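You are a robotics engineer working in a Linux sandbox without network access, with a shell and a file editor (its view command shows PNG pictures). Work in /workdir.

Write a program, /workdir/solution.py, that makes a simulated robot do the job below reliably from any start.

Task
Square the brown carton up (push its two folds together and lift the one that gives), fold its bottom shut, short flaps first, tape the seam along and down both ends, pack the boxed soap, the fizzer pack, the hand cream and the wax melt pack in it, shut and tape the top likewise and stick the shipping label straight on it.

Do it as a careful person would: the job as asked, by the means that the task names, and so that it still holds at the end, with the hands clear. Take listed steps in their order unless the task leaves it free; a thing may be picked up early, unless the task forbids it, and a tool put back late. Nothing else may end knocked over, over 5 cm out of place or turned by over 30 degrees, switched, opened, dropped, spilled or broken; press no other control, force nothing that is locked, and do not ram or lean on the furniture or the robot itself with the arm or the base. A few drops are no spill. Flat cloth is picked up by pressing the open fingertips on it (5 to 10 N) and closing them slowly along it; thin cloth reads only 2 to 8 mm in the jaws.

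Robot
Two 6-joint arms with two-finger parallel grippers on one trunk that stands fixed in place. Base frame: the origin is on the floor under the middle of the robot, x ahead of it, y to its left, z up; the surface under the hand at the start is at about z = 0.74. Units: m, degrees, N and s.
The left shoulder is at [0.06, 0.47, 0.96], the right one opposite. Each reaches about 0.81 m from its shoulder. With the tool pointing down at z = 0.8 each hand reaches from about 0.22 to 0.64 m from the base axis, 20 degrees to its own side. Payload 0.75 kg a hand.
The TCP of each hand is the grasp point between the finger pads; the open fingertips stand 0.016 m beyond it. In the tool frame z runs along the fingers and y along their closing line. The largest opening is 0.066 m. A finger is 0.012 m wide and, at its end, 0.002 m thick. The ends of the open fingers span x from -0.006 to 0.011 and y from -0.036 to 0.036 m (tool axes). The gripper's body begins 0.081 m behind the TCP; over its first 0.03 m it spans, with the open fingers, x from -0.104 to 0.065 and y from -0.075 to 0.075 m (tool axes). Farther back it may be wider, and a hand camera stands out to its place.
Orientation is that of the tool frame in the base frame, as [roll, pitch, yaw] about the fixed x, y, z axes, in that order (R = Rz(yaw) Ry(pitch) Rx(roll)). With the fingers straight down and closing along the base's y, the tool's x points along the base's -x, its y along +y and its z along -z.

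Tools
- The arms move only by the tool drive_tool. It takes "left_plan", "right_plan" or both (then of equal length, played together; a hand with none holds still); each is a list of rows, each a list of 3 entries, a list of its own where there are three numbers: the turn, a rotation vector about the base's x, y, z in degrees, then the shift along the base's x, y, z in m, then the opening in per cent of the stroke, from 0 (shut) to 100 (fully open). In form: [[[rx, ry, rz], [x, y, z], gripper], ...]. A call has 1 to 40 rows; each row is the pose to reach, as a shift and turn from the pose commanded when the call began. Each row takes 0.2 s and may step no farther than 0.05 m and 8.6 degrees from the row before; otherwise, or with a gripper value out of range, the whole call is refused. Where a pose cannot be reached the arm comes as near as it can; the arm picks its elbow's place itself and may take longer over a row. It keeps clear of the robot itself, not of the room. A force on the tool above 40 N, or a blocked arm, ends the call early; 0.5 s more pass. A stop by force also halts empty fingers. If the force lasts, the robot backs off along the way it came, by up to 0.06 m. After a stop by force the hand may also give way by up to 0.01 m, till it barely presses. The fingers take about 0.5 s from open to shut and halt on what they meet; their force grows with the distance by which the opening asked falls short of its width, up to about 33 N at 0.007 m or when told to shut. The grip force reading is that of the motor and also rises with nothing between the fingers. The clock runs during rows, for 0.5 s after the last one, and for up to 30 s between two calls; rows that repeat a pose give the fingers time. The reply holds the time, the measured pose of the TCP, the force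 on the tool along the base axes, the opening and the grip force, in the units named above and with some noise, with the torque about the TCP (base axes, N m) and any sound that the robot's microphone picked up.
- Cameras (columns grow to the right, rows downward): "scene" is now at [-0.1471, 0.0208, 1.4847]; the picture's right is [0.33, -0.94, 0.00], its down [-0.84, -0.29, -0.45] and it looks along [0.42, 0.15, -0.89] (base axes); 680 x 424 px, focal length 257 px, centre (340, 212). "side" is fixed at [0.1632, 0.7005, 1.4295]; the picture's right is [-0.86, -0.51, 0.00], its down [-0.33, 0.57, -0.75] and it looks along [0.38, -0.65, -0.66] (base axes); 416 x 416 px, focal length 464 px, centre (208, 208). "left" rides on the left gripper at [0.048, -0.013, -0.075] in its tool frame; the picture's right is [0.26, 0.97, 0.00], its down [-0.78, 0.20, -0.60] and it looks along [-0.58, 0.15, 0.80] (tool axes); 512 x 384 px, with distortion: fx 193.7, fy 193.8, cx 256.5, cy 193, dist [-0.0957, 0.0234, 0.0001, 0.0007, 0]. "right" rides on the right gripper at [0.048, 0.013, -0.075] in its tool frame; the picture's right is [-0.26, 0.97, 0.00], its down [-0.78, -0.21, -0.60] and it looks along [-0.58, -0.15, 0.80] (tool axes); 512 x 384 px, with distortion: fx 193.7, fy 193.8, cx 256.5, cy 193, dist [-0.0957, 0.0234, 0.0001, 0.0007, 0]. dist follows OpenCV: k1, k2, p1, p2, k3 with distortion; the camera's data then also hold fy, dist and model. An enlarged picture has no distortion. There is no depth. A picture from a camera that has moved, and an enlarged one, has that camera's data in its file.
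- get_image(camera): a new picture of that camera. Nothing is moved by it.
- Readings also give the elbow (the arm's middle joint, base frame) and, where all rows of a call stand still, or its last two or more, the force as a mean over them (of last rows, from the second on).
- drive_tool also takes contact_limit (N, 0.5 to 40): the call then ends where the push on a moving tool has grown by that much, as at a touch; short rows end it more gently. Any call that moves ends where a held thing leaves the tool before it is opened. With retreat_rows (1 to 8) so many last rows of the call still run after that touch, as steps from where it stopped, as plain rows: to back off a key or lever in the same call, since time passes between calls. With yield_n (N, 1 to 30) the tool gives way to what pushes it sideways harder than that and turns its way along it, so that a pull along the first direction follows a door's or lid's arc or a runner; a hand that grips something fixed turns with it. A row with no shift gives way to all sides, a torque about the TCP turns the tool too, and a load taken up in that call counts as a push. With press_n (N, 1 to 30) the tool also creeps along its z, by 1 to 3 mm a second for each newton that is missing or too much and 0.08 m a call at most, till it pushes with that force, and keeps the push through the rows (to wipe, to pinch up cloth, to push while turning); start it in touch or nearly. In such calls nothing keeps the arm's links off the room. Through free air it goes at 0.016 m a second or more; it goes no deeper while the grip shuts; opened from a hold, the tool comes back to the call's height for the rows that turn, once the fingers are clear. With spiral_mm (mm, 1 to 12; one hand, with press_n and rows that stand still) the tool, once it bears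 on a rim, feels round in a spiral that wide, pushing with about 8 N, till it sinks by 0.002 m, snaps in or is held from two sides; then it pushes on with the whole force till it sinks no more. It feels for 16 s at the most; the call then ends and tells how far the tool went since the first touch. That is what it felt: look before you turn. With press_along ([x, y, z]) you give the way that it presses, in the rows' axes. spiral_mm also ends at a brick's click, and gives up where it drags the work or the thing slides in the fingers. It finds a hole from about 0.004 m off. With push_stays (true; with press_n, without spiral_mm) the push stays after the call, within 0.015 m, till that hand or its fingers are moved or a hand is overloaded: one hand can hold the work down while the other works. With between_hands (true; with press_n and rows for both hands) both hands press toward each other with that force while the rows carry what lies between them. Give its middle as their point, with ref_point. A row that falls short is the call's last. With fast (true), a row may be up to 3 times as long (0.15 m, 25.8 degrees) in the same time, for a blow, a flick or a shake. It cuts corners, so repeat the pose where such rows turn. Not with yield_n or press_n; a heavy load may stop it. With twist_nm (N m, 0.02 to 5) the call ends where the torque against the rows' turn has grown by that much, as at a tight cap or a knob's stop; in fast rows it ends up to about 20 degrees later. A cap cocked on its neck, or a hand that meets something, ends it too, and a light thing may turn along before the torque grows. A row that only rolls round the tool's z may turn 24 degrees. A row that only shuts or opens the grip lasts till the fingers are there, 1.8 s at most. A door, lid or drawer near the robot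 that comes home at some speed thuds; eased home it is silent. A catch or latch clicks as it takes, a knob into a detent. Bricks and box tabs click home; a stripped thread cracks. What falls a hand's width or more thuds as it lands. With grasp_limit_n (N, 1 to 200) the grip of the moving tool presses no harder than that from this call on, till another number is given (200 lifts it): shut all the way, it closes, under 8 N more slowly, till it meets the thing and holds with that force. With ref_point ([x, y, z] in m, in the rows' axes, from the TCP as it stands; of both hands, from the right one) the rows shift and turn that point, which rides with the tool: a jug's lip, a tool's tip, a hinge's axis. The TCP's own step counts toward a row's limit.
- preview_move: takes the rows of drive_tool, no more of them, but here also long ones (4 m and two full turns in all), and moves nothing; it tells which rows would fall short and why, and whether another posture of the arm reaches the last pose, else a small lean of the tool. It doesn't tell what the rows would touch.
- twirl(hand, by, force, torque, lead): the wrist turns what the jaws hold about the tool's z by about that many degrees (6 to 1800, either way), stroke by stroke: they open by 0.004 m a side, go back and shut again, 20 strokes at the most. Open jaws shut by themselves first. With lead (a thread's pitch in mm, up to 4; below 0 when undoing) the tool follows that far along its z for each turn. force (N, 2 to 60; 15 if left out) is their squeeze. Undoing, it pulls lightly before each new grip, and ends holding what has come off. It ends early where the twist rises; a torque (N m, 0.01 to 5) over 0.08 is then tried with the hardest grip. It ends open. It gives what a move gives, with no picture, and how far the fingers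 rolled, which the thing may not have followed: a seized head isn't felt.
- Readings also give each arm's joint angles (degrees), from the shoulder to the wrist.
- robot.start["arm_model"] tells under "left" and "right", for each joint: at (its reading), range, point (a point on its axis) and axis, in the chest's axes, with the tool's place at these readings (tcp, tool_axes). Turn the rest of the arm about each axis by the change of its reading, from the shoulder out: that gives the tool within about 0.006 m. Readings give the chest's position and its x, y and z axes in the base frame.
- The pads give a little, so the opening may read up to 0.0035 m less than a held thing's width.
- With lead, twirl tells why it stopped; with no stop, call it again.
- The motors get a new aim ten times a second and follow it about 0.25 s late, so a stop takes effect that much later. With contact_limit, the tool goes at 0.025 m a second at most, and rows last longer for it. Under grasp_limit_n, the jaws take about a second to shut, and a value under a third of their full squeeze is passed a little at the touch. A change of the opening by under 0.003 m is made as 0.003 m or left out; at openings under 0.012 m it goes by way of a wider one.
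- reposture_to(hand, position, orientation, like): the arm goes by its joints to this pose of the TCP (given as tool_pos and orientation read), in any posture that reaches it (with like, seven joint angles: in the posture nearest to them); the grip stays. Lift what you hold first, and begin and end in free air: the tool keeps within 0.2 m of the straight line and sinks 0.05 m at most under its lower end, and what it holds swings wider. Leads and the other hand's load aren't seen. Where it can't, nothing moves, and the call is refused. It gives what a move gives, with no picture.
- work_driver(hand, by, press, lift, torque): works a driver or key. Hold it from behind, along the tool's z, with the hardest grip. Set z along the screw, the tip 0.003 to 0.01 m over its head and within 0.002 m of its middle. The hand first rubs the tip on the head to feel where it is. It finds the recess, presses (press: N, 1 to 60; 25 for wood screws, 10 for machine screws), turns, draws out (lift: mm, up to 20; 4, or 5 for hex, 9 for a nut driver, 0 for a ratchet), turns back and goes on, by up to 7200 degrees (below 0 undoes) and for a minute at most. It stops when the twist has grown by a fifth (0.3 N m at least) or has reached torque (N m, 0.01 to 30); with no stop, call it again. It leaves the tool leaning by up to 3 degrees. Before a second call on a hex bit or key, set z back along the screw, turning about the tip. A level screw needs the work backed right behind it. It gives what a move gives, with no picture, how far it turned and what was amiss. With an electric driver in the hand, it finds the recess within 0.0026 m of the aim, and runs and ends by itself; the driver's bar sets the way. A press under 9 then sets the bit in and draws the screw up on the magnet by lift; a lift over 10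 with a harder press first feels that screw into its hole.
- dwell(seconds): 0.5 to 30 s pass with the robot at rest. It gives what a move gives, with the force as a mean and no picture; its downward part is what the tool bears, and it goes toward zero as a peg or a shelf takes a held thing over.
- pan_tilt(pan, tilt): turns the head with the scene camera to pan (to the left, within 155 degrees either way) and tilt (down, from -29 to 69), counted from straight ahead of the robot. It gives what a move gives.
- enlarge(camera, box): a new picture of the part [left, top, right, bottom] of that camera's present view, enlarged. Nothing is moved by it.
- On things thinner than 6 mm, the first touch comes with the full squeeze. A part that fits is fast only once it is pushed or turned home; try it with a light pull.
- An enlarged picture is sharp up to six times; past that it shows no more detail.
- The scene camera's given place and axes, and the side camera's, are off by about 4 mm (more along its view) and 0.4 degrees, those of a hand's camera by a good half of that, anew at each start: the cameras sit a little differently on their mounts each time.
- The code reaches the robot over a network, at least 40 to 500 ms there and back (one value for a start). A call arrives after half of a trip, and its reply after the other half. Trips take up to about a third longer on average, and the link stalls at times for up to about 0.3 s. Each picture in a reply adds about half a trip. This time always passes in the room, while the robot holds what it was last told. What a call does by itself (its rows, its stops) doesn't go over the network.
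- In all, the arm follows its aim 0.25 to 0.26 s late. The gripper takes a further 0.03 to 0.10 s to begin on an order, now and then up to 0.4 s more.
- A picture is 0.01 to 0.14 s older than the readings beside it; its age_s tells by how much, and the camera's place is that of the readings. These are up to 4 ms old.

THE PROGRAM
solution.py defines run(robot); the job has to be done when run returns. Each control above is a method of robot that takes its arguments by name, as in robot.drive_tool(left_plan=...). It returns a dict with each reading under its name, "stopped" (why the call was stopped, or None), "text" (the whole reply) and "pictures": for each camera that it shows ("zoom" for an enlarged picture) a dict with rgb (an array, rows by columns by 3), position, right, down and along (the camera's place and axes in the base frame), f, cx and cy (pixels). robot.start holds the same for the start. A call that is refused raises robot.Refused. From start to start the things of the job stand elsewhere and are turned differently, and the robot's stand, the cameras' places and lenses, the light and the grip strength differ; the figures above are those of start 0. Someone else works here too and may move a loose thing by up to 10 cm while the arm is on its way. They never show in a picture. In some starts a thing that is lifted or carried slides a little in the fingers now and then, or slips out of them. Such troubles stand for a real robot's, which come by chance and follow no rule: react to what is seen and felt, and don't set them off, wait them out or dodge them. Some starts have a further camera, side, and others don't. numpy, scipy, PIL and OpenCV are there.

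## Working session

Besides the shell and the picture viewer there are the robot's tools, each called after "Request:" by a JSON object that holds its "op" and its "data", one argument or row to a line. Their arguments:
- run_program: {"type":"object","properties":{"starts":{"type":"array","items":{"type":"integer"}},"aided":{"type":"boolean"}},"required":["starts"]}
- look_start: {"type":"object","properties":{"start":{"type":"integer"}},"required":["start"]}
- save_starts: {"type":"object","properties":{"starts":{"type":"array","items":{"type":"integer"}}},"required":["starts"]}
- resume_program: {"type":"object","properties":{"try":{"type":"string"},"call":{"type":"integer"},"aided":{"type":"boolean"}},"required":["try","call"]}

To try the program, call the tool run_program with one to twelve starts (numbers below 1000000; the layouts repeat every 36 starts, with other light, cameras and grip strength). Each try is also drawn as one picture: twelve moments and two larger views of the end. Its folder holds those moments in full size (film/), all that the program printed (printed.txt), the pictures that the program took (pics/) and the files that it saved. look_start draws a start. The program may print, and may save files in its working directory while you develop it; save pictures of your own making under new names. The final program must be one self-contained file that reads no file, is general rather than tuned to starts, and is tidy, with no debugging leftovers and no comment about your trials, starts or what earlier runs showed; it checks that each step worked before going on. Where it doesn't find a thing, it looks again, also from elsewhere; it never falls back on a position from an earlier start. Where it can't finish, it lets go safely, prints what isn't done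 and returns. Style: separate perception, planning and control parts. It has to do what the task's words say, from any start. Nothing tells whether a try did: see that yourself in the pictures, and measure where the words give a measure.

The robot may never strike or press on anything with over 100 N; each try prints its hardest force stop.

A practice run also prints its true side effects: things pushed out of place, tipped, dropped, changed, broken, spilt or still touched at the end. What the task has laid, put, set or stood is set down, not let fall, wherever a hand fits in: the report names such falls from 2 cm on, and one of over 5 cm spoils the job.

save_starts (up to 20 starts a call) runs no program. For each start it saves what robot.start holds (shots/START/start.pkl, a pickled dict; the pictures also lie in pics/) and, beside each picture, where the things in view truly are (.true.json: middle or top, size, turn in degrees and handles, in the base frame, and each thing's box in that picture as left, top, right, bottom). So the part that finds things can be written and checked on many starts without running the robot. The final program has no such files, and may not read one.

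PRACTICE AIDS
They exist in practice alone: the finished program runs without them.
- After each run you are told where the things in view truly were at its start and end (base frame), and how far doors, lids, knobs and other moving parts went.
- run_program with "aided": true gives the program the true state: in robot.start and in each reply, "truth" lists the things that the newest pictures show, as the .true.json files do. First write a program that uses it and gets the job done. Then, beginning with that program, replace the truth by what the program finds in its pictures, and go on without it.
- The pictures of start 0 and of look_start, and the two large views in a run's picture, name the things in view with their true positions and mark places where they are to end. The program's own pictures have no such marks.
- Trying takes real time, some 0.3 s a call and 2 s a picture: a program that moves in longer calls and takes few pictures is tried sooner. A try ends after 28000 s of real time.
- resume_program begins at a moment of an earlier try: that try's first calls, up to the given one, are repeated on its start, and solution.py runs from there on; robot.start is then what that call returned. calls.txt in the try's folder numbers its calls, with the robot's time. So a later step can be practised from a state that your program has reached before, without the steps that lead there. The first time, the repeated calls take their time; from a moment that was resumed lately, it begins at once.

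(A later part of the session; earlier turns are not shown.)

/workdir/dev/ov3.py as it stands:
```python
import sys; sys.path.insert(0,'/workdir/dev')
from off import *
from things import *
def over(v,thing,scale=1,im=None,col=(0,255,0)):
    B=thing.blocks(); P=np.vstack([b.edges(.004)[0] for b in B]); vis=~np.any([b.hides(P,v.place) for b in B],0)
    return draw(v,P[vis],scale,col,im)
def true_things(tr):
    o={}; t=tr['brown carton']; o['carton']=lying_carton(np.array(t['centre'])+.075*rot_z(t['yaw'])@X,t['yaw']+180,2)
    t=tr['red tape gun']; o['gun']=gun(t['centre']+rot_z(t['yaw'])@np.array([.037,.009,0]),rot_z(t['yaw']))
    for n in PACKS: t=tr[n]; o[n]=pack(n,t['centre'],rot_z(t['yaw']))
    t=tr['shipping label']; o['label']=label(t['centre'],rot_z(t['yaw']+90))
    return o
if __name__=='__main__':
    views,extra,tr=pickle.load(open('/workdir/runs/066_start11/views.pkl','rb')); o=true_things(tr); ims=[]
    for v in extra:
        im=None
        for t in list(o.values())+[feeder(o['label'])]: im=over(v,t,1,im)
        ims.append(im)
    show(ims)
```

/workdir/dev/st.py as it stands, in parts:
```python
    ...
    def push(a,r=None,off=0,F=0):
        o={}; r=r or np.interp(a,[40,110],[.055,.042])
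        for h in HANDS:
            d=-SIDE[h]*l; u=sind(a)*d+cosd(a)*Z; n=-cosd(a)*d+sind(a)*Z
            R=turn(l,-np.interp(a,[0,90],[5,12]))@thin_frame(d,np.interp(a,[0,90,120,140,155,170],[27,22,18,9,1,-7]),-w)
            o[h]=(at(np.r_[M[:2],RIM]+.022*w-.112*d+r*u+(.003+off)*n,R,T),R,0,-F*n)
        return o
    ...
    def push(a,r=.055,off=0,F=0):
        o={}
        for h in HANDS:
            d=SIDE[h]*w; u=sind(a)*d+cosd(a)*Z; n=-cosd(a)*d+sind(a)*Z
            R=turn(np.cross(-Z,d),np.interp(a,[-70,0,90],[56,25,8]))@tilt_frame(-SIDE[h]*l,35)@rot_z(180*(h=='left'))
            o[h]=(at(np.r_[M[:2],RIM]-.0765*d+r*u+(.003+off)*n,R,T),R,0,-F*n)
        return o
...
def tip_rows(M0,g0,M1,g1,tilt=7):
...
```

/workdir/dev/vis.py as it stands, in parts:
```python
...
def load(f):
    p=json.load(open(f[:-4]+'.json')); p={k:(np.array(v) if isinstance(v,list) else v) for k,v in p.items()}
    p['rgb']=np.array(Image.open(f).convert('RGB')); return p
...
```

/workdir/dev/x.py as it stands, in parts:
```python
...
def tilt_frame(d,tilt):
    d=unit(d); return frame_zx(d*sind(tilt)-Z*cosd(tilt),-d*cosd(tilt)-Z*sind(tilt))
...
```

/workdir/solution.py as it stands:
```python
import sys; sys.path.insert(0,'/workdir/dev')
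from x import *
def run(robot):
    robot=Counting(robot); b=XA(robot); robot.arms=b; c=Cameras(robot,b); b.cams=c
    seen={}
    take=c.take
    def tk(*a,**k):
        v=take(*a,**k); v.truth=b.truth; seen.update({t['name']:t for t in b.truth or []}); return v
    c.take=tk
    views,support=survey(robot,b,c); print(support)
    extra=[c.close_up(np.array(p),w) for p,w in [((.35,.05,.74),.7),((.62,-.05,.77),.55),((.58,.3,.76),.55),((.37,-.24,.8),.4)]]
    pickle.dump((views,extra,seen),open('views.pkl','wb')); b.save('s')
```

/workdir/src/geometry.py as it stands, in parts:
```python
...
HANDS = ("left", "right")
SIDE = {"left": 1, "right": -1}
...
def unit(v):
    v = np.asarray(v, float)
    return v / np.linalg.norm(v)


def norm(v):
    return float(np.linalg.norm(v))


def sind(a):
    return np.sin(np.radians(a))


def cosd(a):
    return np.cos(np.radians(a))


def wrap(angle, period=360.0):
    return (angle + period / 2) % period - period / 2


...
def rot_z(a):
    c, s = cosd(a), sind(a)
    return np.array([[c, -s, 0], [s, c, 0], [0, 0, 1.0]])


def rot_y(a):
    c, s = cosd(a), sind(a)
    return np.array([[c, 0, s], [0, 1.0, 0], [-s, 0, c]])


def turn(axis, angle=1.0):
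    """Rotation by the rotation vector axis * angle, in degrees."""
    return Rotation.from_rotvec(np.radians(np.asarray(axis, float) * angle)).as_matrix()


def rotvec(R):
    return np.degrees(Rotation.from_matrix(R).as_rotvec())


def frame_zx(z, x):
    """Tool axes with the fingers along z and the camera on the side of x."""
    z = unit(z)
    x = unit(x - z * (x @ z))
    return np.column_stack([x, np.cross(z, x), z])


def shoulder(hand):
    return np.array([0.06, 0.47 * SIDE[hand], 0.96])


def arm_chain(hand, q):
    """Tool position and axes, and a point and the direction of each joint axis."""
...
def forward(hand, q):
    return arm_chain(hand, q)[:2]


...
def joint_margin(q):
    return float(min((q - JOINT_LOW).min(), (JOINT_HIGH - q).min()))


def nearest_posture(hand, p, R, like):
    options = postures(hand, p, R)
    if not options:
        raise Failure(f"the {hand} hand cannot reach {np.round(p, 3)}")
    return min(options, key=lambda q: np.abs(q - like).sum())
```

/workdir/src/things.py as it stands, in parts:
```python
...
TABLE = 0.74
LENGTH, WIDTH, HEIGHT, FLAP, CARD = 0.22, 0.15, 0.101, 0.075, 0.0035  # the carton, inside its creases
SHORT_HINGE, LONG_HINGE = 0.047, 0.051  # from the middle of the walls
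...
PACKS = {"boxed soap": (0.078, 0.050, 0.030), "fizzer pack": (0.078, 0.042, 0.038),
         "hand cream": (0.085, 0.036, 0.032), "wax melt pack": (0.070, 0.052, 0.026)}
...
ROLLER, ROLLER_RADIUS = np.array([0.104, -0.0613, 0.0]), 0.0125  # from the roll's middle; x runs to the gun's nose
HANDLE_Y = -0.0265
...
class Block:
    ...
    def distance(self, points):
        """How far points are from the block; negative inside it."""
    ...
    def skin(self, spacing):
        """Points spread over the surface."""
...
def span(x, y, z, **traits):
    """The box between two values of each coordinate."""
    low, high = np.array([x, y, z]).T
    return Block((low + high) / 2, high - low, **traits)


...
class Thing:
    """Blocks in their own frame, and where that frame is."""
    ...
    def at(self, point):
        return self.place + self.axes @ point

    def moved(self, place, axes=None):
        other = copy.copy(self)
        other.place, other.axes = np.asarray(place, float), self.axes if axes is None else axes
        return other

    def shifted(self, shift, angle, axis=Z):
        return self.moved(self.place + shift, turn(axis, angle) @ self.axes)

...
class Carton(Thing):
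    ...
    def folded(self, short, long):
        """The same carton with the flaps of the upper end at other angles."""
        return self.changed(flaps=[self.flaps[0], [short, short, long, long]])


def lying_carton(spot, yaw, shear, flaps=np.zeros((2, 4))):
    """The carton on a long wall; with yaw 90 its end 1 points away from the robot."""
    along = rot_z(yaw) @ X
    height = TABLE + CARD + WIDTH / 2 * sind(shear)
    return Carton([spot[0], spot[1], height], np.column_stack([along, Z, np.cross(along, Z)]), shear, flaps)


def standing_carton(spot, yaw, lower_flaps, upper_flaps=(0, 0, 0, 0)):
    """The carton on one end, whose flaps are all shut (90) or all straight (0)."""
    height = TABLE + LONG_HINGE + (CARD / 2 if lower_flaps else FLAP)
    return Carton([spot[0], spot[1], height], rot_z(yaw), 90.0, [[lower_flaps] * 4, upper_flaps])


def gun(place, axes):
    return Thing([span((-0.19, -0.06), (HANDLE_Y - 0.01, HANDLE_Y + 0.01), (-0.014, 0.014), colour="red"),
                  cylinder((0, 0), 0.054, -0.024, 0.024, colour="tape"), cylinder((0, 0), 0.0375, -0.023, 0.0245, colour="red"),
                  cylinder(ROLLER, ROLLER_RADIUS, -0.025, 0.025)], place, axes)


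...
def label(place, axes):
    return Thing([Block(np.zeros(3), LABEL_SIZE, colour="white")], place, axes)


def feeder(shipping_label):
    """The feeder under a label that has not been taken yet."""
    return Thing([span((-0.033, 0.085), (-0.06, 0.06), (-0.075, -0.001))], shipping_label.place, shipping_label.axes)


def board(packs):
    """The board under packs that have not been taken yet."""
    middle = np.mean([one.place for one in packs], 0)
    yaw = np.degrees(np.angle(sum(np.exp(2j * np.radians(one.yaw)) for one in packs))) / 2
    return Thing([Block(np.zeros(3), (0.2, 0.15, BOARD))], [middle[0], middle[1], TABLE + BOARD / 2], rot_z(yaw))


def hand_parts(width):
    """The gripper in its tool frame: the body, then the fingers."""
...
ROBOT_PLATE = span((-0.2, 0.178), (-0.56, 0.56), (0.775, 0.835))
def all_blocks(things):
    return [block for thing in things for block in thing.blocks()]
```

View /tmp/a.png

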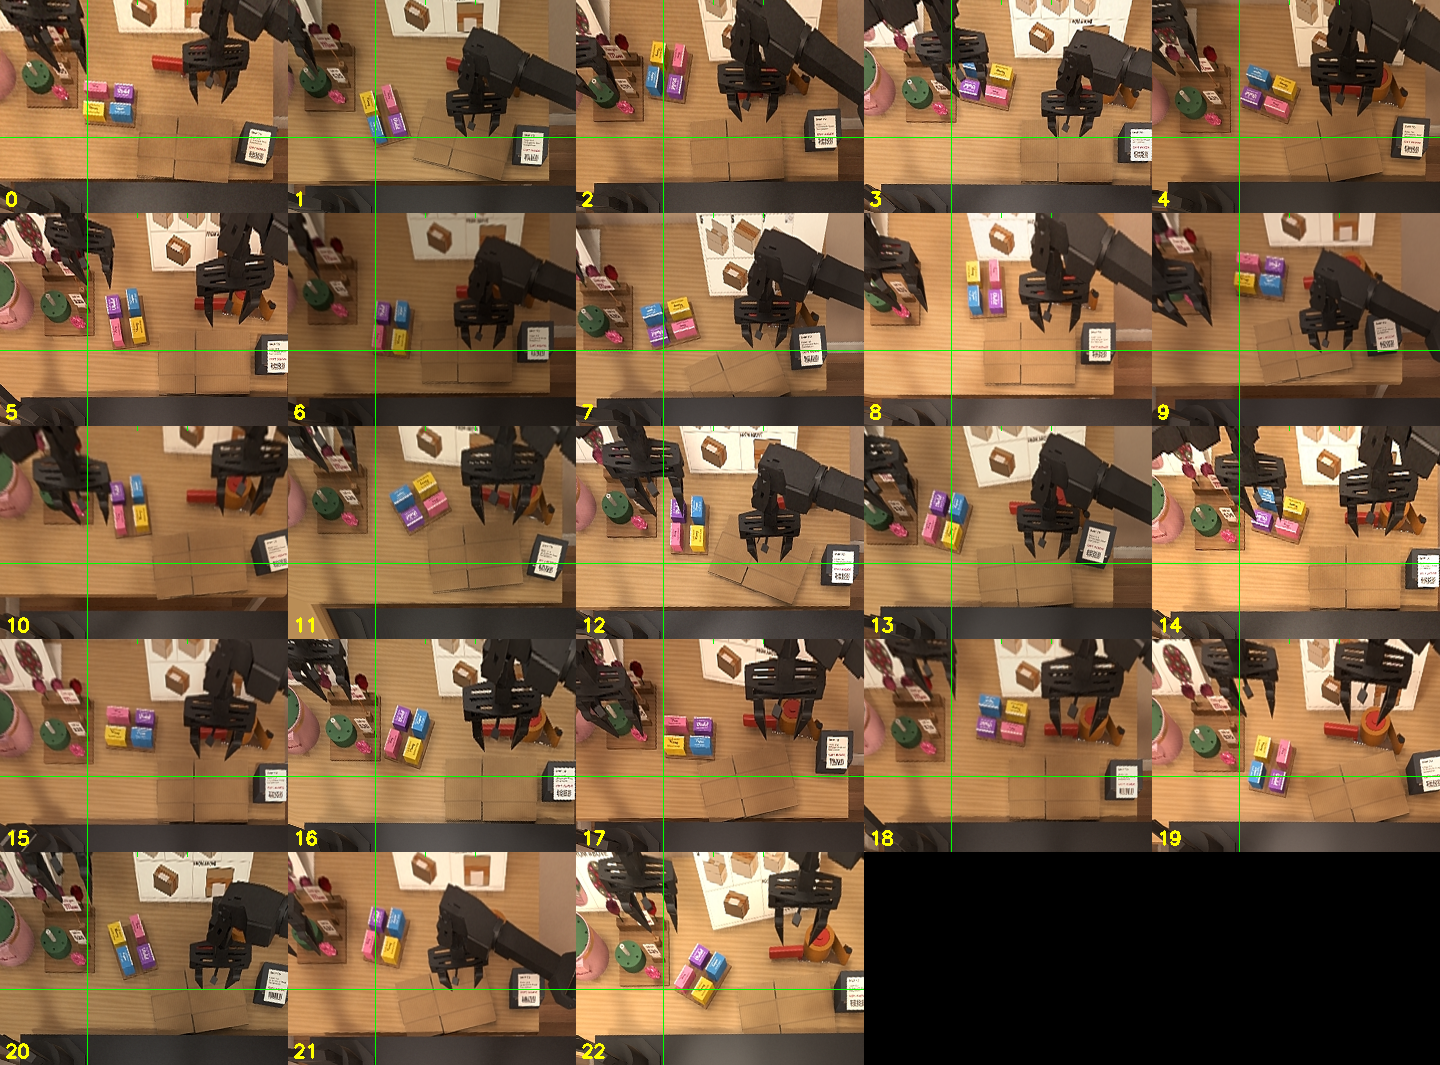

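```bash
cd /workdir; for r in 058 060 061 062; do echo "#### $r"; tail -n +4 runs/${r}_start2/solution.py; done; python3 -c "
import pickle;print({k:[round(float(x),2) for x in (v if not isinstance(v[0],(list,tuple)) else v[0])][:4] for k,v in pickle.load(open('dev/guns.pkl','rb')).items()})" 2>&1 | cut -c1-900
```

```text
#### 058
    b,c=resume(robot,'056_start2','pre',228); robot=b.robot
    def z(): t=b.T('brown carton'); return round((t['centre'][2]-.866)*1000),t['tilt']
    for tilt,N,g,native in((8,8,70,0),(20,8,0,0),(20,10,70,1)):
        c.close_up(np.array([.33,.06,.87]),.5)
        t=b.T('brown carton'); l=rot_z(t['yaw']+180)@X; M=np.array(t['centre'])+.0768*np.cross(l,Z)+[.007,0,0]; M[2]=.89
        def row(up=0,off=0,F=0):
            o={}
            for k in HANDS:
                n=-SIDE[k]*l; R=frame_zx(n*cosd(tilt)-Z*sind(tilt),-Z)
                o[k]=(at(M+up*Z-(.1135+off)*n,R,np.array([-.006,0,.016])),R,g,F*n)
            return o
        go(b,[row(0,.015)],step=.01,hold=3); go(b,[row(0,0,0),row(0,0,2 if native else N)],step=.005,hold=2); o=[z()]
        if native:
            P=[[[0,0,0],[0,0,k],g] for k in(0,0,0,0,0,0,0,0,0,0,0,0,.009,.018)]
            b.reply=robot.drive_tool(left_plan=P,right_plan=P,press_n=N,between_hands=True); print(b.reply['text'][:200].split('\n')[0]); b.adopt('left'); b.adopt('right')
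        else: go(b,[row(.018,0,N)],hold=0)
        o.append(z()); F=b.force('left').round(),b.force('right').round()
        for i in range(3): b.reply=robot.dwell(seconds=.5); o.append(z())
        print(tilt,N,g,native,o,F); c.close_up(M,.4)
        go(b,[row(0,0,N)],step=.005); go(b,[row(0,0,0),row(0,.015)],step=.005)
#### 060
    b,c=resume(robot,'059_start2','lying',245); robot=b.robot; E=np.array([.007,0,0])
    b.travel(left=[PARK]); p,R=b.aimed('right'); b.move(right=[(p+.05*Z-.1*Y,R)]); b.travel(right=[PARK])
    M=np.array([.345,.065,.795]); l=rot_z(45)@X
    roll_up(b,np.array([.337,.131,0]),Y,M,l,below=.055); look(b,'up',M); b.save('upright')
    M,l,w=box_pose(b); M=M+E; print(M,heading(l))
    spread(b,M,l); b.travel(right=[PARK]); b.save('spread')
    M,l,w=box_pose(b); M=M+E; print(M,heading(l))
    pack(b,'boxed soap',(.078,.05,.03),np.array([.705,.406,0])+E,171,M,l,-.046,.032)
    pack(b,'fizzer pack',(.078,.042,.038),np.array([.603,.423,0])+E,171,M,l,-.046,-.036)
    pack(b,'hand cream',(.085,.036,.032),np.array([.69,.325,0])+E,171,M,l,.046,.038)
    pack(b,'wax melt pack',(.07,.052,.026),np.array([.587,.344,0])+E,171,M,l,.046,-.03)
    b.save()
#### 061
    b,c=resume(robot,'060_start2','arms',339); robot=b.robot; E=np.array([.007,0,0])
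    b.move(left=[(None,None,0)],grasp_limit_n=200)
    M=np.array([.334,.065,.795])+E; l=rot_z(46)@X
    short_flaps(b,M,l,.8425,30,140); b.save('short')
    long_flaps(b,M,l,.8465,10,-60); b.save('long')
    M,l,w=box_pose(b); M=np.r_[M[:2],.85]+E; print(M,heading(l))
    p2,R2=b.aimed('right'); b.move(right=[(p2+.05*Z-.1*Y,R2)]); b.travel(right=[PARK])
    p,R=b.aimed('left'); b.move(left=[(p+.05*Z+.05*Y,R)])
    take_gun(b,np.array([.601,-.013,.769]),-77); gun_true(b); gun_in_hand(b); b.save('gun')
    tape(b,M,l); b.save()
#### 062
    b,c=resume(robot,'061_start2','gun',380); robot=b.robot; b.Rg=RG@rot_y(3)
    M=np.array([.3405,.063,.85]); l=rot_z(46.6)@X
    tape(b,M,l); b.save()
{0: [0.69, -0.01, -93.0], 1: [0.65, 0.12, -105.0], 2: [0.61, -0.01, -63.0], 3: [0.59, -0.18, -90.0], 4: [0.59, -0.11, -93.0], 5: [0.58, -0.17, -96.0], 6: [0.64, -0.07, -90.0], 7: [0.55, -0.04, -90.0], 8: [0.64, -0.02, -90.0], 9: [0.7, 0.0, -84.0], 10: [0.66, -0.14, -90.0], 11: [0.64, -0.16, -105.0], 12: [0.66, -0.13, -75.0], 13: [0.6, 0.02, -93.0], 14: [0.59, -0.18, -87.0], 15: [0.59, -0.16, -90.0], 16: [0.59, -0.17, -90.0], 17: [0.62, -0.07, -93.0], 18: [0.59, -0.12, -87.0], 19: [0.57, -0.08, -102.0], 20: [0.61, -0.14, -72.0], 21: [0.61, -0.01, -105.0], 22: [0.55, -0.17, -87.0]}
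```

```bash
cd /workdir; python3 - <<'E'
import sys; sys.path.insert(0,'/workdir/dev')
from ov3 import *
L=pickle.load(open('dev/lay23.pkl','rb')); G=pickle.load(open('dev/guns.pkl','rb'))
known={1:(.668,-.041,-103),2:(.601,-.013,-77),9:(.695,-.002,-85),11:(.637,-.159,-102),18:(.588,-.123,-90),22:(.544,-.169,-87)}
for k,o in L.items():
    g=known.get(k) or (G[k] if not isinstance(G[k][0],(list,tuple)) else G[k][0])[:3]
    o['gun']=gun(np.array([g[0],g[1],.769])+rot_z(g[2])@np.array([.037,.009,0]),rot_z(g[2]))
pickle.dump(L,open('dev/lay23.pkl','wb'))
E
cat > src/routes.py <<'E'
from things import *

# ======================================================================
# Planning: the poses of the hands for each kind of work
#
# A waypoint is (position, axes, opening in per cent, push in N); a route is {hand: [waypoints]}.
# ======================================================================

TIP = np.array([0.0025, 0.0, 0.016])  # the end of the shut fingers, in tool axes
TIP_CORNER = np.array([0.011, 0.0, 0.016])
STROKE = 0.066
HALF_LENGTH, HALF_WIDTH = LENGTH / 2 + CARD, WIDTH / 2 + CARD


def tilted(direction, tilt):
    """Fingers that lean from straight down toward a direction and close across it; the camera is behind."""
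    return frame_zx(direction * sind(tilt) - Z * cosd(tilt), -direction * cosd(tilt) - Z * sind(tilt))


def edgewise(direction, tilt, camera_side=-X):
    """Fingers that lean toward a direction and close along it."""
    across = np.cross(direction, Z)
    return frame_zx(direction * sind(tilt) - Z * cosd(tilt), across * np.sign(across @ camera_side))


def touch(point, axes, opening=0, push=0 * Z, tip=TIP):
    return point - axes @ tip, axes, opening, push


def raised(waypoint, shift, opening=None):
    return waypoint[0] + shift, waypoint[1], waypoint[2] if opening is None else opening, 0 * Z


def route_of(rows):
    """The route through rows {hand: waypoint}."""
    return {hand: [row[hand] for row in rows] for hand in rows[0]}


def between(first, second, part):
    """A thing part of its way from one pose on the table to another."""
    return first.shifted(part * (second.place - first.place), part * wrap(second.yaw - first.yaw))


def on_table(point):
    return np.array([point[0], point[1], TABLE])


# ---- squaring the carton up

def sliding(flat, height=0.0, force=0.0):
    """Both hands on top of the flat carton."""
    middle, right = on_table(flat.place) + height * Z, -flat.axes[:, 0]
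    return {"left": touch(middle - 0.135 * right + 0.008 * Z, tilted(right, 10), 0, -force * Z),
            "right": touch(middle + 0.135 * right + 0.01 * Z, tilted(-right, 25), 0, -force * Z)}


def lower_crease(carton, side):
    """The point of the table under the middle of the left (1) or right (-1) end of a lying carton's lower wall."""
    return on_table(carton.place) + (side * LENGTH / 2 + WIDTH / 2 * cosd(carton.shear)) * carton.axes[:, 0]


def left_stop(carton, height, off=0.0, push=0 * Z):
    """The left hand as a stop for the left fold."""
    left = carton.axes[:, 0]
    point = lower_crease(carton, 1) + off * left + height * Z
    return touch(point, edgewise(-left, 32), 0, push, np.array([0.0015, -0.002, 0.016]))


def right_fold(carton, angle, height, off=0.0, push=0 * Z):
    """The right hand with its leading finger in the right fold, when the wall under that stands at an angle."""
    left = carton.axes[:, 0]
    point = lower_crease(carton, -1) + (WIDTH + off) * (sind(angle) * Z - cosd(angle) * left) + height * Z
    axes = edgewise(left, np.interp(angle, [20, 80, 135], [12, 22, 36]))
    return touch(point, axes, 100, push, np.array([0.0015, -STROKE / 2, 0.016]))


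def opening(flat, floors, angle, force, lift):
    """The folds pushed together; floors is how much higher than TABLE each hand has felt the table."""
    left = flat.axes[:, 0]
    diagonal = unit(WIDTH * sind(angle) * Z - (LENGTH + WIDTH * cosd(angle)) * left)
    return {"left": left_stop(flat, floors["left"] + 0.0014, push=force * (diagonal @ left) * left),
            "right": right_fold(flat, angle, floors["right"] + 0.0028 + lift, push=-force * diagonal)}


def overfolding(tube, angle):
    """The right hand bending the opened carton past square, while it holds it down."""
    down, along = np.interp(angle, [80, 100, 115, 135], [13, 13, 9, 6]), np.interp(angle, [80, 100, 120, 135], [3, 2, 0, -1])
    return right_fold(tube, angle, CARD, push=along * tube.axes[:, 0] - down * Z)


# ---- turning the carton over

def rolled(lying, standing, angle, clear=0.0):
    """The carton on its way from lying to standing, as its near end is raised by an angle."""
    axes = rot_z(np.interp(angle, [35, 85], [lying.yaw, standing.yaw]) - 90) @ rot_y(angle) @ np.column_stack([Y, Z, X])
    place = lying.place + (standing.place - lying.place) * np.clip((angle - 20) / 70, 0, 1) + 0.015 * sind(2 * angle) * X
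    place[2] = TABLE + clear + (standing.place[2] - TABLE) * sind(angle) + HALF_WIDTH * cosd(angle)
    return lying.moved(place, axes)


def rolling(lying, standing, angle, clear=0.0, back=0.0, opening=0):
    """The right hand pinching the flap on top of the carton's near end."""
    carton = rolled(lying, standing, angle, clear)
    hinge = carton.at(np.array([0, HALF_WIDTH - CARD / 2, -LONG_HINGE]))
    left = carton.axes[:, 0]
    inward = turn(left, max(0, 12 - angle)) @ carton.axes[:, 2]
    fingers = cosd(25) * inward + sind(25) * left
    return hinge - 0.0635 * inward - back * fingers, frame_zx(fingers, -left), opening, 0 * Z


def tipped(standing, lying, carried, angle, clear):
    """The carton carried part of its way to where it is to lie, and tipped away from the robot by an angle."""
    carton = between(standing, lying, carried)
    height = TABLE + clear + (LONG_HINGE + FLAP) * cosd(angle) + HALF_WIDTH * sind(angle)
    return carton.moved(np.r_[carton.place[:2], height], turn(carton.axes[:, 0], angle) @ carton.axes)


def squeezing(carton, off=0.0, force=0.0):
    """Both hands square on the short walls of a carton that stands or is being tipped."""
    row, up = {}, carton.axes[:, 2]
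    tilt = np.interp(up[2], [0.7, 1], [0, 8])
    for hand in HANDS:
        inward = -SIDE[hand] * carton.axes[:, 0]
        point = carton.at(np.array([0, 0.04, 0.032])) - (HALF_LENGTH + off) * inward
        row[hand] = touch(point, frame_zx(inward * cosd(tilt) - up * sind(tilt), -up), 70, force * inward)
    return row


# ---- flaps

def on_flap(hinge, onward, angle, radius, off, force, axes):
    """A fingertip on the back of a flap that has been turned from upright toward a direction."""
    along, back = sind(angle) * onward + cosd(angle) * Z, sind(angle) * Z - cosd(angle) * onward
    return touch(hinge + radius * along + (0.003 + off) * back, axes, 0, -force * back)


def short_flaps(carton, angle, force=0.0, off=0.0, radius=None):
    left, away, row = carton.axes[:, 0], -carton.axes[:, 1], {}
    tilt = np.interp(angle, [0, 90, 120, 140, 155], [27, 22, 18, 9, 1])
    for hand in HANDS:
        inward = -SIDE[hand] * left
        axes = turn(left, -np.interp(angle, [0, 90], [5, 12])) @ edgewise(inward, tilt, -away)
        hinge = carton.place + SHORT_HINGE * Z + 0.022 * away - (HALF_LENGTH - CARD / 2) * inward
        row[hand] = on_flap(hinge, inward, angle, radius or np.interp(angle, [40, 110], [0.055, 0.042]), off, force, axes)
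    return row


def long_flaps(carton, angle, force=0.0, off=0.0, radius=0.055):
    left, away, row = carton.axes[:, 0], -carton.axes[:, 1], {}
    for hand in HANDS:
        inward = SIDE[hand] * away
        axes = turn(np.cross(inward, Z), np.interp(angle, [-70, 0, 90], [56, 25, 8])) @ tilted(-SIDE[hand] * left, 35)
        hinge = carton.place + LONG_HINGE * Z - (HALF_WIDTH - CARD / 2) * inward
        row[hand] = on_flap(hinge, inward, angle, radius, off, force, axes @ rot_z(180 * (hand == "left")))
    return row


def spreading(carton, angle, force=0.0, off=0.0, radius=0.055):
    """Both hands bending the long flaps outward."""
    left, away, row = carton.axes[:, 0], -carton.axes[:, 1], {}
    for hand in HANDS:
        outward = -SIDE[hand] * away
        axes = turn(np.cross(outward, Z), 5) @ tilted(-SIDE[hand] * left, np.interp(angle, [0, 60], [48, 30]))
        hinge = carton.place + LONG_HINGE * Z + (HALF_WIDTH - CARD / 2) * outward
        row[hand] = on_flap(hinge, outward, angle, radius, off, force, axes)
    return row


# ---- the tape gun

def gun_dragging(tool, tilt, height=0.0, force=0.0):
    """The right hand's open fingertips on the roll of the gun that lies on the table."""
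    outward = unit(on_table(tool.place) - on_table(shoulder("right")))
    return touch(tool.place + (0.0245 + height) * Z, tilted(outward, tilt), 100, -force * Z, TIP_CORNER)


def gun_grasp(tool, tilt, opening=75):
    return tool.at(np.array([-0.085, HANDLE_Y, -0.002])), tool.axes @ tilted(X, tilt) @ rot_z(180), opening, 0 * Z


def seam_middle(carton):
    return carton.place + (LONG_HINGE + CARD / 2) * Z


def taping(carton, held, along, up, pitch, push=(0, 0), play=0, aside=0.0):
    """The left hand with the gun, whose pose in the hand is held; its roller is placed from the seam's middle.

    push is along the seam and upward; play is the side to which the load turns the gun in the fingers.
    """
    onward, left = carton.axes[:, 0], carton.axes[:, 1]
    nose = -cosd(pitch) * onward - sind(pitch) * Z
    axes = np.column_stack([nose, np.cross(left, nose), left]) @ held.axes.T
    roller = seam_middle(carton) + along * onward + up * Z + aside * left
    return roller - axes @ held.at(ROLLER), turn(left, 5.5 * play) @ axes, 0, push[0] * onward + push[1] * Z


def holding_shut(carton, along, up, force=0.0, twist=0.0, aside=0.0):
    """The right hand's open fingers on both long flaps."""
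    point = seam_middle(carton) + along * carton.axes[:, 0] + up * Z + aside * carton.axes[:, 1]
    return touch(point, rot_z(twist) @ tilted(carton.axes[:, 0], 35), 100, -force * Z, TIP_CORNER)


# ---- the packs and the label

def pack_grasp(item, across, sense, tilt, lean=0.0, twist=0.0):
    """The left hand's fingers round the top of a pack, closing along its axis number across."""
    size = 2 * item.parts[0].half
    along = sense * unit(np.cross(item.axes[:, across], Z))
    axes = rot_z(twist) @ turn(along, lean) @ tilted(along, tilt)
    top = item.place + (np.abs(item.axes[2]) @ size / 2 + 0.001) * Z
    return top - 0.005 * along, axes, min(100, (size[across] + 0.016) / STROKE * 100), 0 * Z


LABEL_PINCH = np.array([-0.047, -0.03, 0.0])


def label_pinch(sheet, heading_off, opening=40):
    """The right hand's fingers above and below the label's near right corner."""
    return sheet.at(LABEL_PINCH), sheet.axes @ frame_zx(rot_z(heading_off) @ rot_y(7) @ X, -X), opening, 0 * Z


def label_goal(carton):
    return label(seam_middle(carton) - 0.039 * carton.axes[:, 1], carton.axes)


def label_pressing(sheet, along, up=0.0, force=0.0, aside=0.0):
    axes = tilted(-unit(sheet.axes[:, 0] + sheet.axes[:, 1]), 25)
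    return touch(sheet.at(np.array([along, aside, up])), axes, 0, -force * Z, TIP_CORNER)
E
cat > /tmp/c1.py <<'E'
import sys; sys.path.insert(0,'/workdir/dev')
from st import *
import routes as r; from things import *
def cmp(a,b): print(np.round((a[0]-b[0])*1000,1),np.round(rotvec(a[1]@b[1].T),1))
# roll
ly=lying_carton((.326,.09),89,90); stn=standing_carton((.335,.06),45,0)
def row(phi,ph,clear,back=0,g=0,psi=25,M0=np.array([.326,.09,0]),M1=np.array([.335,.06,0]),g0=-1,g1=-45,s=-1,below=.126):
    G=rot_z(np.interp(phi,[35,85],[g0,g1]))
    M=M0+(M1-M0)*np.clip((phi-20)/70,0,1)+.015*sind(2*phi)*X; M[2]=.74+clear+below*sind(phi)+.0785*cosd(phi)
    H=M+G@rot_y(phi)@np.array([-.0505,0,.0765]); A=G@rot_y(ph); z=A@rot_z(-s*psi)@X
    return (H+A@np.array([-.0635,0,0])-back*z,frame_zx(z,s*G@Y),g)
for a in(0,40,90): cmp(r.rolling(ly,stn,a,.01,.02),row(a,max(a,12),.01,.02))
tr=tip_rows(np.array([.335,.06,0]),45,np.array([.335,.13,0]),90,8)
for a,f in((0,0),(0,1),(30,1),(90,1)):
    for h in HANDS: cmp(r.squeezing(r.tipped(stn,lying_carton((.335,.13),90,90),f,a,.015))[h],tr(a,.015,0,0,f)[h])
print(r.short_flaps(stn,40)['left'][0], r.long_flaps(stn,0)['left'][1][:,2], (turn(np.cross(-Z,np.cross(stn.axes[:,0],Z)),25)@tilt_frame(-stn.axes[:,0],35))[:,2])
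E
python3 /tmp/c1.py
```

```text
[-0.5  0.   0.2] [-0.  0. -0.]
[-0.2  0.   0.5] [-0. -0. -0.]
[ 0.2 -0.2  0.5] [-0. -0. -0.]
[0. 0. 0.] [ 0.  0. -0.]
[-0.  0.  0.] [-0. -0. -0.]
[0. 0. 0.] [ 0.  0. -0.]
[0. 0. 0.] [ 0. -0. -0.]
[ 0.2 -0.1  0.4] [ 1.5 -0.  -0.9]
[0.2 0.1 0.4] [-1.5 -0.   0.9]
[0. 0. 0.] [-0. -0. -0.]
[0. 0. 0.] [-0. -0. -0.]
[0.4112 0.1045 0.9718] [-0.1608 -0.6504 -0.7424] [-0.1608 -0.6504 -0.7424]
```

```bash
cd /workdir; cat > src/planning.py <<'E'
from routes import *
import functools
import itertools

# ======================================================================
# Planning: where the work is done, and the ways there
# ======================================================================

REACH = 0.604  # of the wrist from the shoulder
STIFFNESS = 700.0  # N/m of an arm, roughly
ROOM = 0.012  # a margin with which a plan is taken at once
PARK = np.array([-25.0, -15, 100, 0, 85, -25])
SEAM_YAW = 45.0
WRIST_BEND = {"left": 1, "right": -1}  # for the squeeze


class Bench:
    """What is known of the things on the bench; a thing that is held or packed is not listed."""

    def __init__(self, things, edge):
        self.things, self.edge = things, edge
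        packs = [things[name] for name in PACKS]
        things["board"], things["feeder"] = board(packs), feeder(things["label"])
        side = max(0.38, things["board"].blocks()[0].skin(1)[:, 1].max() + 0.02)
        things["unknown"] = Thing([span((0.4, 1), (side, 1), (TABLE, 0.84)), span((0.66, 1), (side + 0.04, 1), (TABLE, 0.97)),
                                   span((0.8, 1), (-0.3, 0.2), (TABLE, 1.05))], np.zeros(3), np.eye(3))

    def solids(self, *left_out):
        """The blocks of all things but the named ones."""
        return all_blocks(thing for name, thing in self.things.items() if name not in left_out) + [ROBOT_PLATE]


def clearance(points, blocks):
    """The least distance of points from blocks, up to 0.1 m."""
    middle = points.mean(0)
    least, radius = 0.1, np.linalg.norm(points - middle, axis=1).max()
    for block in blocks:
        if block.distance(middle) - radius < least:
            least = min(least, block.distance(points).min())
    return least


def skin_of(blocks, spacing=0.015):
    return np.vstack([block.skin(spacing) for block in blocks])


@functools.lru_cache(None)
def hand_skin(opening):
    return [skin_of(parts, 0.018) for parts in hand_parts(opening / 100 * STROKE)]


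def arm_clearance(hand, q, opening, blocks, load=None):
    """How far an arm, and the points of its load in tool axes, are from blocks, and the hand's body from the table."""
    p, R, joints, _ = arm_chain(hand, q)
    body, fingers = (p + points @ R.T for points in hand_skin(round(opening)))
    points = np.vstack([body, fingers] + ([] if load is None else [p + load @ R.T]))
    return min(body[:, 2].min() - TABLE, clearance(points, blocks), clearance(np.linspace(*joints[2:4], 8), blocks) - 0.035)


def posture_for(hand, waypoint, bend=1):
    return nearest_posture(hand, waypoint[0], waypoint[1], np.array([0, 0, 0, 0, 900.0 * bend, 0]))


def margin(hand, waypoints, blocks, load=None, bend=1):
    """How far a hand stays, at waypoints, from its limits and from blocks."""
    least = 0.1
    for p, R, opening, push in waypoints:
        wrist = p - WRIST_TO_TCP * R[:, 2] - shoulder(hand)
        spare = REACH - max(norm(wrist), norm(wrist + push / STIFFNESS))
        if spare < 0:
            return spare - 0.05
        q = posture_for(hand, (p, R), bend)
        angles = min(joint_margin(q) - 3, abs(q[4]) - 12)
        least = min(least, 2 * spare, 0.002 * angles, arm_clearance(hand, q, opening, blocks, load))
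    return least


def rows_margin(rows, blocks, bends=None):
    return min(margin(hand, waypoints, blocks, bend=bends[hand] if bends else 1) for hand, waypoints in route_of(rows).items())


def choose(options, margins, enough=ROOM):
    """The first option whose margins, of which there is a series, are all enough; else the one with the most."""
    best, most = None, -np.inf
    for option in options:
        least = np.inf
        for value in margins(option):
            least = min(least, value)
            if least <= most:
                break
        if least > most + 0.001:
            best, most = option, least
        if most >= enough:
            break
    return best, most


def spots(xs, ys, yaws, liked, liked_yaw):
    """Places (x, y) and yaws on a grid, those nearest to the liked ones first."""
    options = [(np.array([x, y]), yaw) for x, y, yaw in itertools.product(xs, ys, yaws)]
    return sorted(options, key=lambda o: norm(o[0] - liked[:2]) + 0.002 * abs(o[1] - liked_yaw))


def carton_clearance(carton, blocks):
    return clearance(skin_of(carton.blocks(), 0.03), blocks)


def tube_from(flat):
    """Where the opened carton is to lie, so that the right hand reaches far enough over it."""
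    crease, left = lower_crease(flat, -1), flat.axes[:, 0]
    return lying_carton(crease + (LENGTH / 2 - np.clip(crease[1] + 0.015, 0, 0.12)) * left, flat.yaw, 90)


def plan_opening(bench):
    """Where the flat carton is slid to be squared up."""
    now, blocks, floors = bench.things["carton"], bench.solids("carton"), dict.fromkeys(HANDS, 0.0)
    ground = blocks[:-1]

    def margins(flat):
        tube = tube_from(flat)
        yield margin("right", [right_fold(flat, 2, 0.003, 0.012), overfolding(tube, 135)], ground)
        yield margin("left", [left_stop(flat, 0.001, 0.012), left_stop(flat, 0.03, 0.012)], ground)
        yield rows_margin([opening(flat, floors, 30, 20, 0), opening(flat, floors, 80, 8, 0), sliding(flat)], ground)
        yield min(carton_clearance(flat, ground), carton_clearance(tube, blocks)) + 0.004
        yield carton_clearance(between(now, flat, 0.5), ground) + ROOM

    nearest = max(0.33, bench.edge + 0.07)
    options = spots(nearest + 0.015 * np.arange(6), np.arange(-0.1, 0.17, 0.015), (90, 83, 97, 76),
                    np.array([nearest, min(now.place[1], 0.07)]), 90)
    return choose((lying_carton(spot, yaw, 2) for spot, yaw in options), margins)


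def gun_margins(tool, tilt, blocks):
    """Margins for taking the gun up from where it lies."""
    grasp = gun_grasp(tool, tilt)
    yield margin("left", [grasp, raised(grasp, 0.05 * Z)], blocks)


def drag_tilt(*tools):
    """How far the right hand has to lean to reach the gun's roll at each of its places."""
    for tilt in range(20, 61, 5):
        if margin("right", [gun_dragging(tool, tilt, 0, 12) for tool in tools], []) > 0.008:
            break
    return tilt


def gun_options(bench):
    """Poses to which the gun can be dragged and there be taken, each with the hand's tilt and its margin."""
    now, blocks = bench.things["gun"], bench.solids("gun", "carton")
    places = spots(np.arange(0.46, 0.66, 0.02), np.arange(-0.16, 0.07, 0.02), (0, 10, 20), now.place, 0)
    options = []
    for tool in [now] + [now.moved(np.r_[spot, now.place[2]], rot_z(angle) @ now.axes) for spot, angle in places]:
        for tilt in (50, 40, 30):
            room = min(gun_margins(tool, tilt, blocks))
            if room > 0 and tool is not now:
                room = min([room] + [clearance(skin_of(between(now, tool, part).blocks()), blocks) for part in (0.5, 1)])
            if room > 0:
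                options.append((tool, tilt, room))
    return options


def plan_gun(options, carton):
    """The option of gun_options to use beside the standing carton."""
    blocks = carton.folded(90, 45).blocks()

    def margins(option):
        tool, tilt, room = option
        yield room
        yield clearance(skin_of(tool.blocks()), blocks) - 0.01
        yield from gun_margins(tool, tilt, blocks)

    return choose(options, margins)


def usual_hold():
    """How the gun hangs in the left hand."""
    tool = gun(np.zeros(3), np.eye(3))
    return in_hand(tool, *gun_grasp(tool, 57)[:2])


def in_hand(thing, p, R):
    return thing.moved(R.T @ (thing.place - p), R.T @ thing.axes)


def plan_standing(bench, shut):
    """Where the lying carton is stood up, with its lower flaps shut or not."""
    lying, blocks = bench.things["carton"], bench.solids("carton")
    lasting = bench.solids("carton", "gun", *(PACKS if shut else ()))[:-1]
    guns, held = gun_options(bench), usual_hold()
    load = skin_of(held.blocks(), 0.025)

    def margins(carton):
        yield margin("right", [holding_shut(carton, 0.07, 0, 16, 45), holding_shut(carton, 0.07, 0.07)], blocks)
        yield carton_clearance(carton.folded(0, -60 * shut), blocks) - 0.005
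        yield rows_margin([short_flaps(carton, 0), long_flaps(carton, -60 * shut), long_flaps(carton, 90)], blocks)
        yield min(carton_clearance(rolled(lying, carton, angle), blocks[:-1]) for angle in (40, 60, 75))
        yield margin("right", [rolling(lying, carton, angle) for angle in (45, 90)], blocks)
        yield margin("left", [taping(carton, held, -0.145, -0.06, 90), taping(carton, held, 0.14, -0.058, 33),
                              taping(carton, held, 0.16, -0.05, 58)], lasting, load)
        yield plan_gun(guns, carton)[1]

    nearest = max(0.335, bench.edge + 0.085)
    options = spots(nearest + 0.015 * np.arange(5), np.arange(-0.09, 0.13, 0.015), (SEAM_YAW,), np.array([nearest, 0.06]), SEAM_YAW)
    return choose((standing_carton(spot, yaw, 90 * shut) for spot, yaw in options), margins)


def plan_lying(bench):
    """Where the carton, standing with its taped bottom up, is laid down."""
    standing, blocks = bench.things["carton"], bench.solids("carton")[:-1]

    def margins(lying):
        poses = [tipped(standing, lying, carried, angle, 0) for carried, angle in ((1, 90), (1, 60), (1, 0), (0.5, 0))]
        for pose in poses:
            yield rows_margin([squeezing(pose), squeezing(pose, 0.02)], blocks, WRIST_BEND)
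        yield margin("right", [rolling(lying, standing, 0)], blocks)
        yield min(carton_clearance(pose, blocks) for pose in poses)

    nearest = max(0.335, bench.edge + 0.07)
    options = spots(nearest + 0.015 * np.arange(6), np.arange(-0.06, 0.2, 0.015), (90, 80, 70, 100), np.array([nearest, 0.09]), 90)
    return choose((lying_carton(spot, yaw, 90, [[0] * 4, [90] * 4]) for spot, yaw in options), margins)


def lifted(q, angle):
    """A posture with the whole arm swung up at the shoulder."""
    return q - angle * np.eye(6)[1]


def plan_transit(hand, start, goal, opening, blocks, load=None):
    """Postures through which an arm gets from one posture to another without touching blocks."""
    def room(q):
        p, R = forward(hand, q)
        return min(arm_clearance(hand, q, opening, blocks, load), (p + R @ TIP)[2] - TABLE)

    ends = np.array([start, goal])
    rooms = np.array([room(start), room(goal)])

    def margins(way):
        for a, b in zip([start] + way, way):
            for q in np.linspace(a, b, int(np.abs(b - a).max() / 5) + 2)[1:]:
                allowed = np.minimum(rooms - 0.003 + 0.001 * np.abs(q - ends).max(1), 0.025).min()
                yield room(q) - allowed

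    ways = [[goal]]
    for angle in (8, 16, 28):
        ways += [[lifted(start, angle), goal], [lifted(goal, angle), goal], [lifted(start, angle), lifted(goal, angle), goal]]
    ways += [[lifted(start, angle), PARK, lifted(goal, angle), goal] for angle in (0, 16, 28)]
    return choose(ways, margins, 0)
E
cat > dev/t3.py <<'E'
import sys,time; sys.path.insert(0,'/workdir/dev')
from ov3 import *
from planning import *
L=pickle.load(open('/workdir/dev/lay23.pkl','rb'))
f=lambda t:f'({t.place[0]:.3f},{t.place[1]:.3f},{t.yaw:.0f})'
for k in [int(a) for a in sys.argv[1:]] or range(23):
    o=dict(L[k]); clutter=o.pop('clutter'); b=Bench(o,o.pop('edge')); t0=time.time(); s=f'{k:2} '
    flat,m=plan_opening(b); s+=f'open {f(flat)} {m*1000:.0f} '; o['carton']=tube_from(flat)
    W,m=plan_standing(b,False); s+=f'| W {f(W)} {m*1000:.0f} '; o['carton']=W
    g,m=plan_gun(gun_options(b),W)
    if g: s+=f'| gun {f(o["gun"])}>{f(g[0])} t{g[1]} d{drag_tilt(o["gun"],g[0])} {m*1000:.0f} '; o['gun']=g[0]
    o['carton']=W.folded(90,90)
    l,m=plan_lying(b); s+=f'| L {f(l)} {m*1000:.0f} '; o['carton']=l
    W,m=plan_standing(b,True); s+=f'| W2 {f(W)} {m*1000:.0f} '
    print(s,f'{time.time()-t0:.0f}s',flush=True)
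E
python3 dev/t3.py 2 0 1
```

```text
 2 open (0.330,0.095,83) 14 | W (0.335,0.060,45) 15 | gun (0.618,-0.047,-77)>(0.620,-0.000,-77) t40 d60 15 | L (0.380,0.105,100) 13 | W2 (0.335,0.060,45) 15  8s
 0 open (0.330,0.050,97) 8 | W (0.335,0.060,45) 13 | gun (0.692,-0.052,-93)>(0.620,-0.000,-73) t30 d60 13 | L (0.350,0.090,100) 16 | W2 (0.335,0.060,45) 13  10s
 1 open (0.330,0.095,90) 0 | W (0.335,0.060,45) 15 | gun (0.668,-0.079,-103)>(0.600,-0.000,-83) t40 d45 15 | L (0.350,0.105,100) 14 | W2 (0.335,0.060,45) 15  9s
```

```bash
cd /workdir; (python3 dev/t3.py 3 4 5 6 7 8 9 10 11 12 > /tmp/o1 2>&1 &  python3 dev/t3.py 13 14 15 16 17 18 19 20 21 22 > /tmp/o2 2>&1; wait); cat /tmp/o1 /tmp/o2
```

```text
 3 open (0.330,0.005,90) 16 | W (0.335,0.015,45) 13 | gun (0.599,-0.217,-90)>(0.560,0.040,-70) t30 d60 13 | L (0.350,0.060,100) 16 | W2 (0.335,0.060,45) 15  15s
 4 open (0.330,0.065,97) 16 | W (0.335,0.000,45) 12 | gun (0.597,-0.152,-93)>(0.540,-0.040,-93) t30 d20 12 | L (0.350,0.075,100) 12 | W2 (0.335,0.090,45) 11  18s
 5 open (0.330,-0.025,83) 5 | W (0.335,0.030,45) 11 | gun (0.580,-0.208,-96)>(0.580,-0.020,-86) t30 d35 11 | L (0.350,0.045,100) 14 | W2 (0.335,0.060,45) 10  21s
 6 open (0.330,0.080,90) 6 | W (0.335,0.060,45) 14 | gun (0.644,-0.107,-90)>(0.580,-0.000,-90) t40 d35 14 | L (0.335,0.090,100) 8 | W2 (0.335,0.060,45) 14  11s
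 7 open (0.330,0.140,97) 10 | W (0.335,0.060,45) 14 | gun (0.554,-0.082,-90)>(0.560,-0.000,-90) t40 d30 14 | L (0.335,0.150,100) 9 | W2 (0.335,0.060,45) 14  12s
 8 open (0.342,0.080,83) -7 | W (0.357,0.045,45) 11 | gun (0.644,-0.062,-90)>(0.600,0.040,-70) t40 d60 11 | L (0.342,0.015,70) -1 | W2 (0.357,0.060,45) 9  16s
 9 open (0.336,0.110,83) 19 | W (0.351,0.045,45) 13 | gun (0.707,-0.038,-85)>(0.640,0.020,-75) t40 d60 13 | L (0.336,0.075,70) 15 | W2 (0.351,0.060,45) 13  8s
10 open (0.342,-0.025,83) 16 | W (0.357,0.015,45) 10 | gun (0.669,-0.177,-90)>(0.560,0.020,-80) t30 d35 10 | L (0.342,0.000,70) 14 | W2 (0.357,0.075,45) 7  19s
11 open (0.330,0.065,90) 14 | W (0.335,0.060,45) 13 | gun (0.638,-0.197,-102)>(0.540,0.060,-82) t40 d60 13 | L (0.350,0.060,100) 10 | W2 (0.335,0.060,45) 13  10s
12 open (0.375,0.035,90) 13 | W (0.335,0.060,45) 12 | gun (0.678,-0.163,-75)>(0.620,-0.020,-75) t40 d45 12 | L (0.365,0.075,100) 13 | W2 (0.335,0.060,45) 12  8s
13 open (0.330,0.110,83) 16 | W (0.335,0.060,45) 14 | gun (0.602,-0.022,-93)>(0.600,-0.000,-83) t40 d45 15 | L (0.335,0.075,70) 15 | W2 (0.335,0.060,45) 15  8s
14 open (0.330,0.005,90) 16 | W (0.335,-0.015,45) 11 | gun (0.601,-0.221,-87)>(0.600,-0.020,-67) t30 d60 14 | L (0.350,0.045,100) 14 | W2 (0.335,0.075,45) 13  19s
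15 open (0.330,0.005,90) 16 | W (0.335,0.000,45) 11 | gun (0.599,-0.202,-90)>(0.540,0.040,-70) t40 d35 11 | L (0.350,0.045,100) 14 | W2 (0.335,0.030,45) 7  21s
16 open (0.330,0.005,90) 16 | W (0.335,0.030,45) 14 | gun (0.594,-0.212,-90)>(0.580,-0.000,-80) t30 d35 14 | L (0.350,0.060,100) 16 | W2 (0.335,0.045,45) 16  11s
17 open (0.330,0.065,90) 22 | W (0.335,0.015,45) 12 | gun (0.627,-0.107,-93)>(0.580,-0.020,-83) t30 d35 12 | L (0.335,0.015,80) 15 | W2 (0.335,0.045,45) 12  13s
18 open (0.330,0.050,90) 13 | W (0.335,-0.015,45) 11 | gun (0.597,-0.160,-90)>(0.560,-0.040,-80) t40 d25 11 | L (0.350,0.045,100) 13 | W2 (0.335,0.060,45) 9  26s
19 open (0.330,-0.025,97) 5 | W (0.335,0.060,45) 12 | gun (0.566,-0.123,-102)>(0.540,-0.000,-102) t40 d25 12 | L (0.335,-0.030,70) 9 | W2 (0.335,0.045,45) 12  11s
20 open (0.330,0.035,97) 14 | W (0.335,0.045,45) 10 | gun (0.625,-0.177,-72)>(0.640,-0.020,-52) t30 d60 10 | L (0.380,0.015,100) 13 | W2 (0.335,0.060,45) 10  24s
21 open (0.330,0.140,90) 14 | W (0.335,0.060,45) 15 | gun (0.609,-0.048,-105)>(0.560,-0.000,-95) t40 d35 15 | L (0.365,0.135,100) 12 | W2 (0.335,0.060,45) 15  8s
22 open (0.330,-0.025,97) 2 | W (0.335,0.060,45) 12 | gun (0.555,-0.205,-87)>(0.600,0.020,-87) t30 d60 12 | L (0.395,-0.060,100) 10 | W2 (0.335,0.060,45) 11  18s
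```

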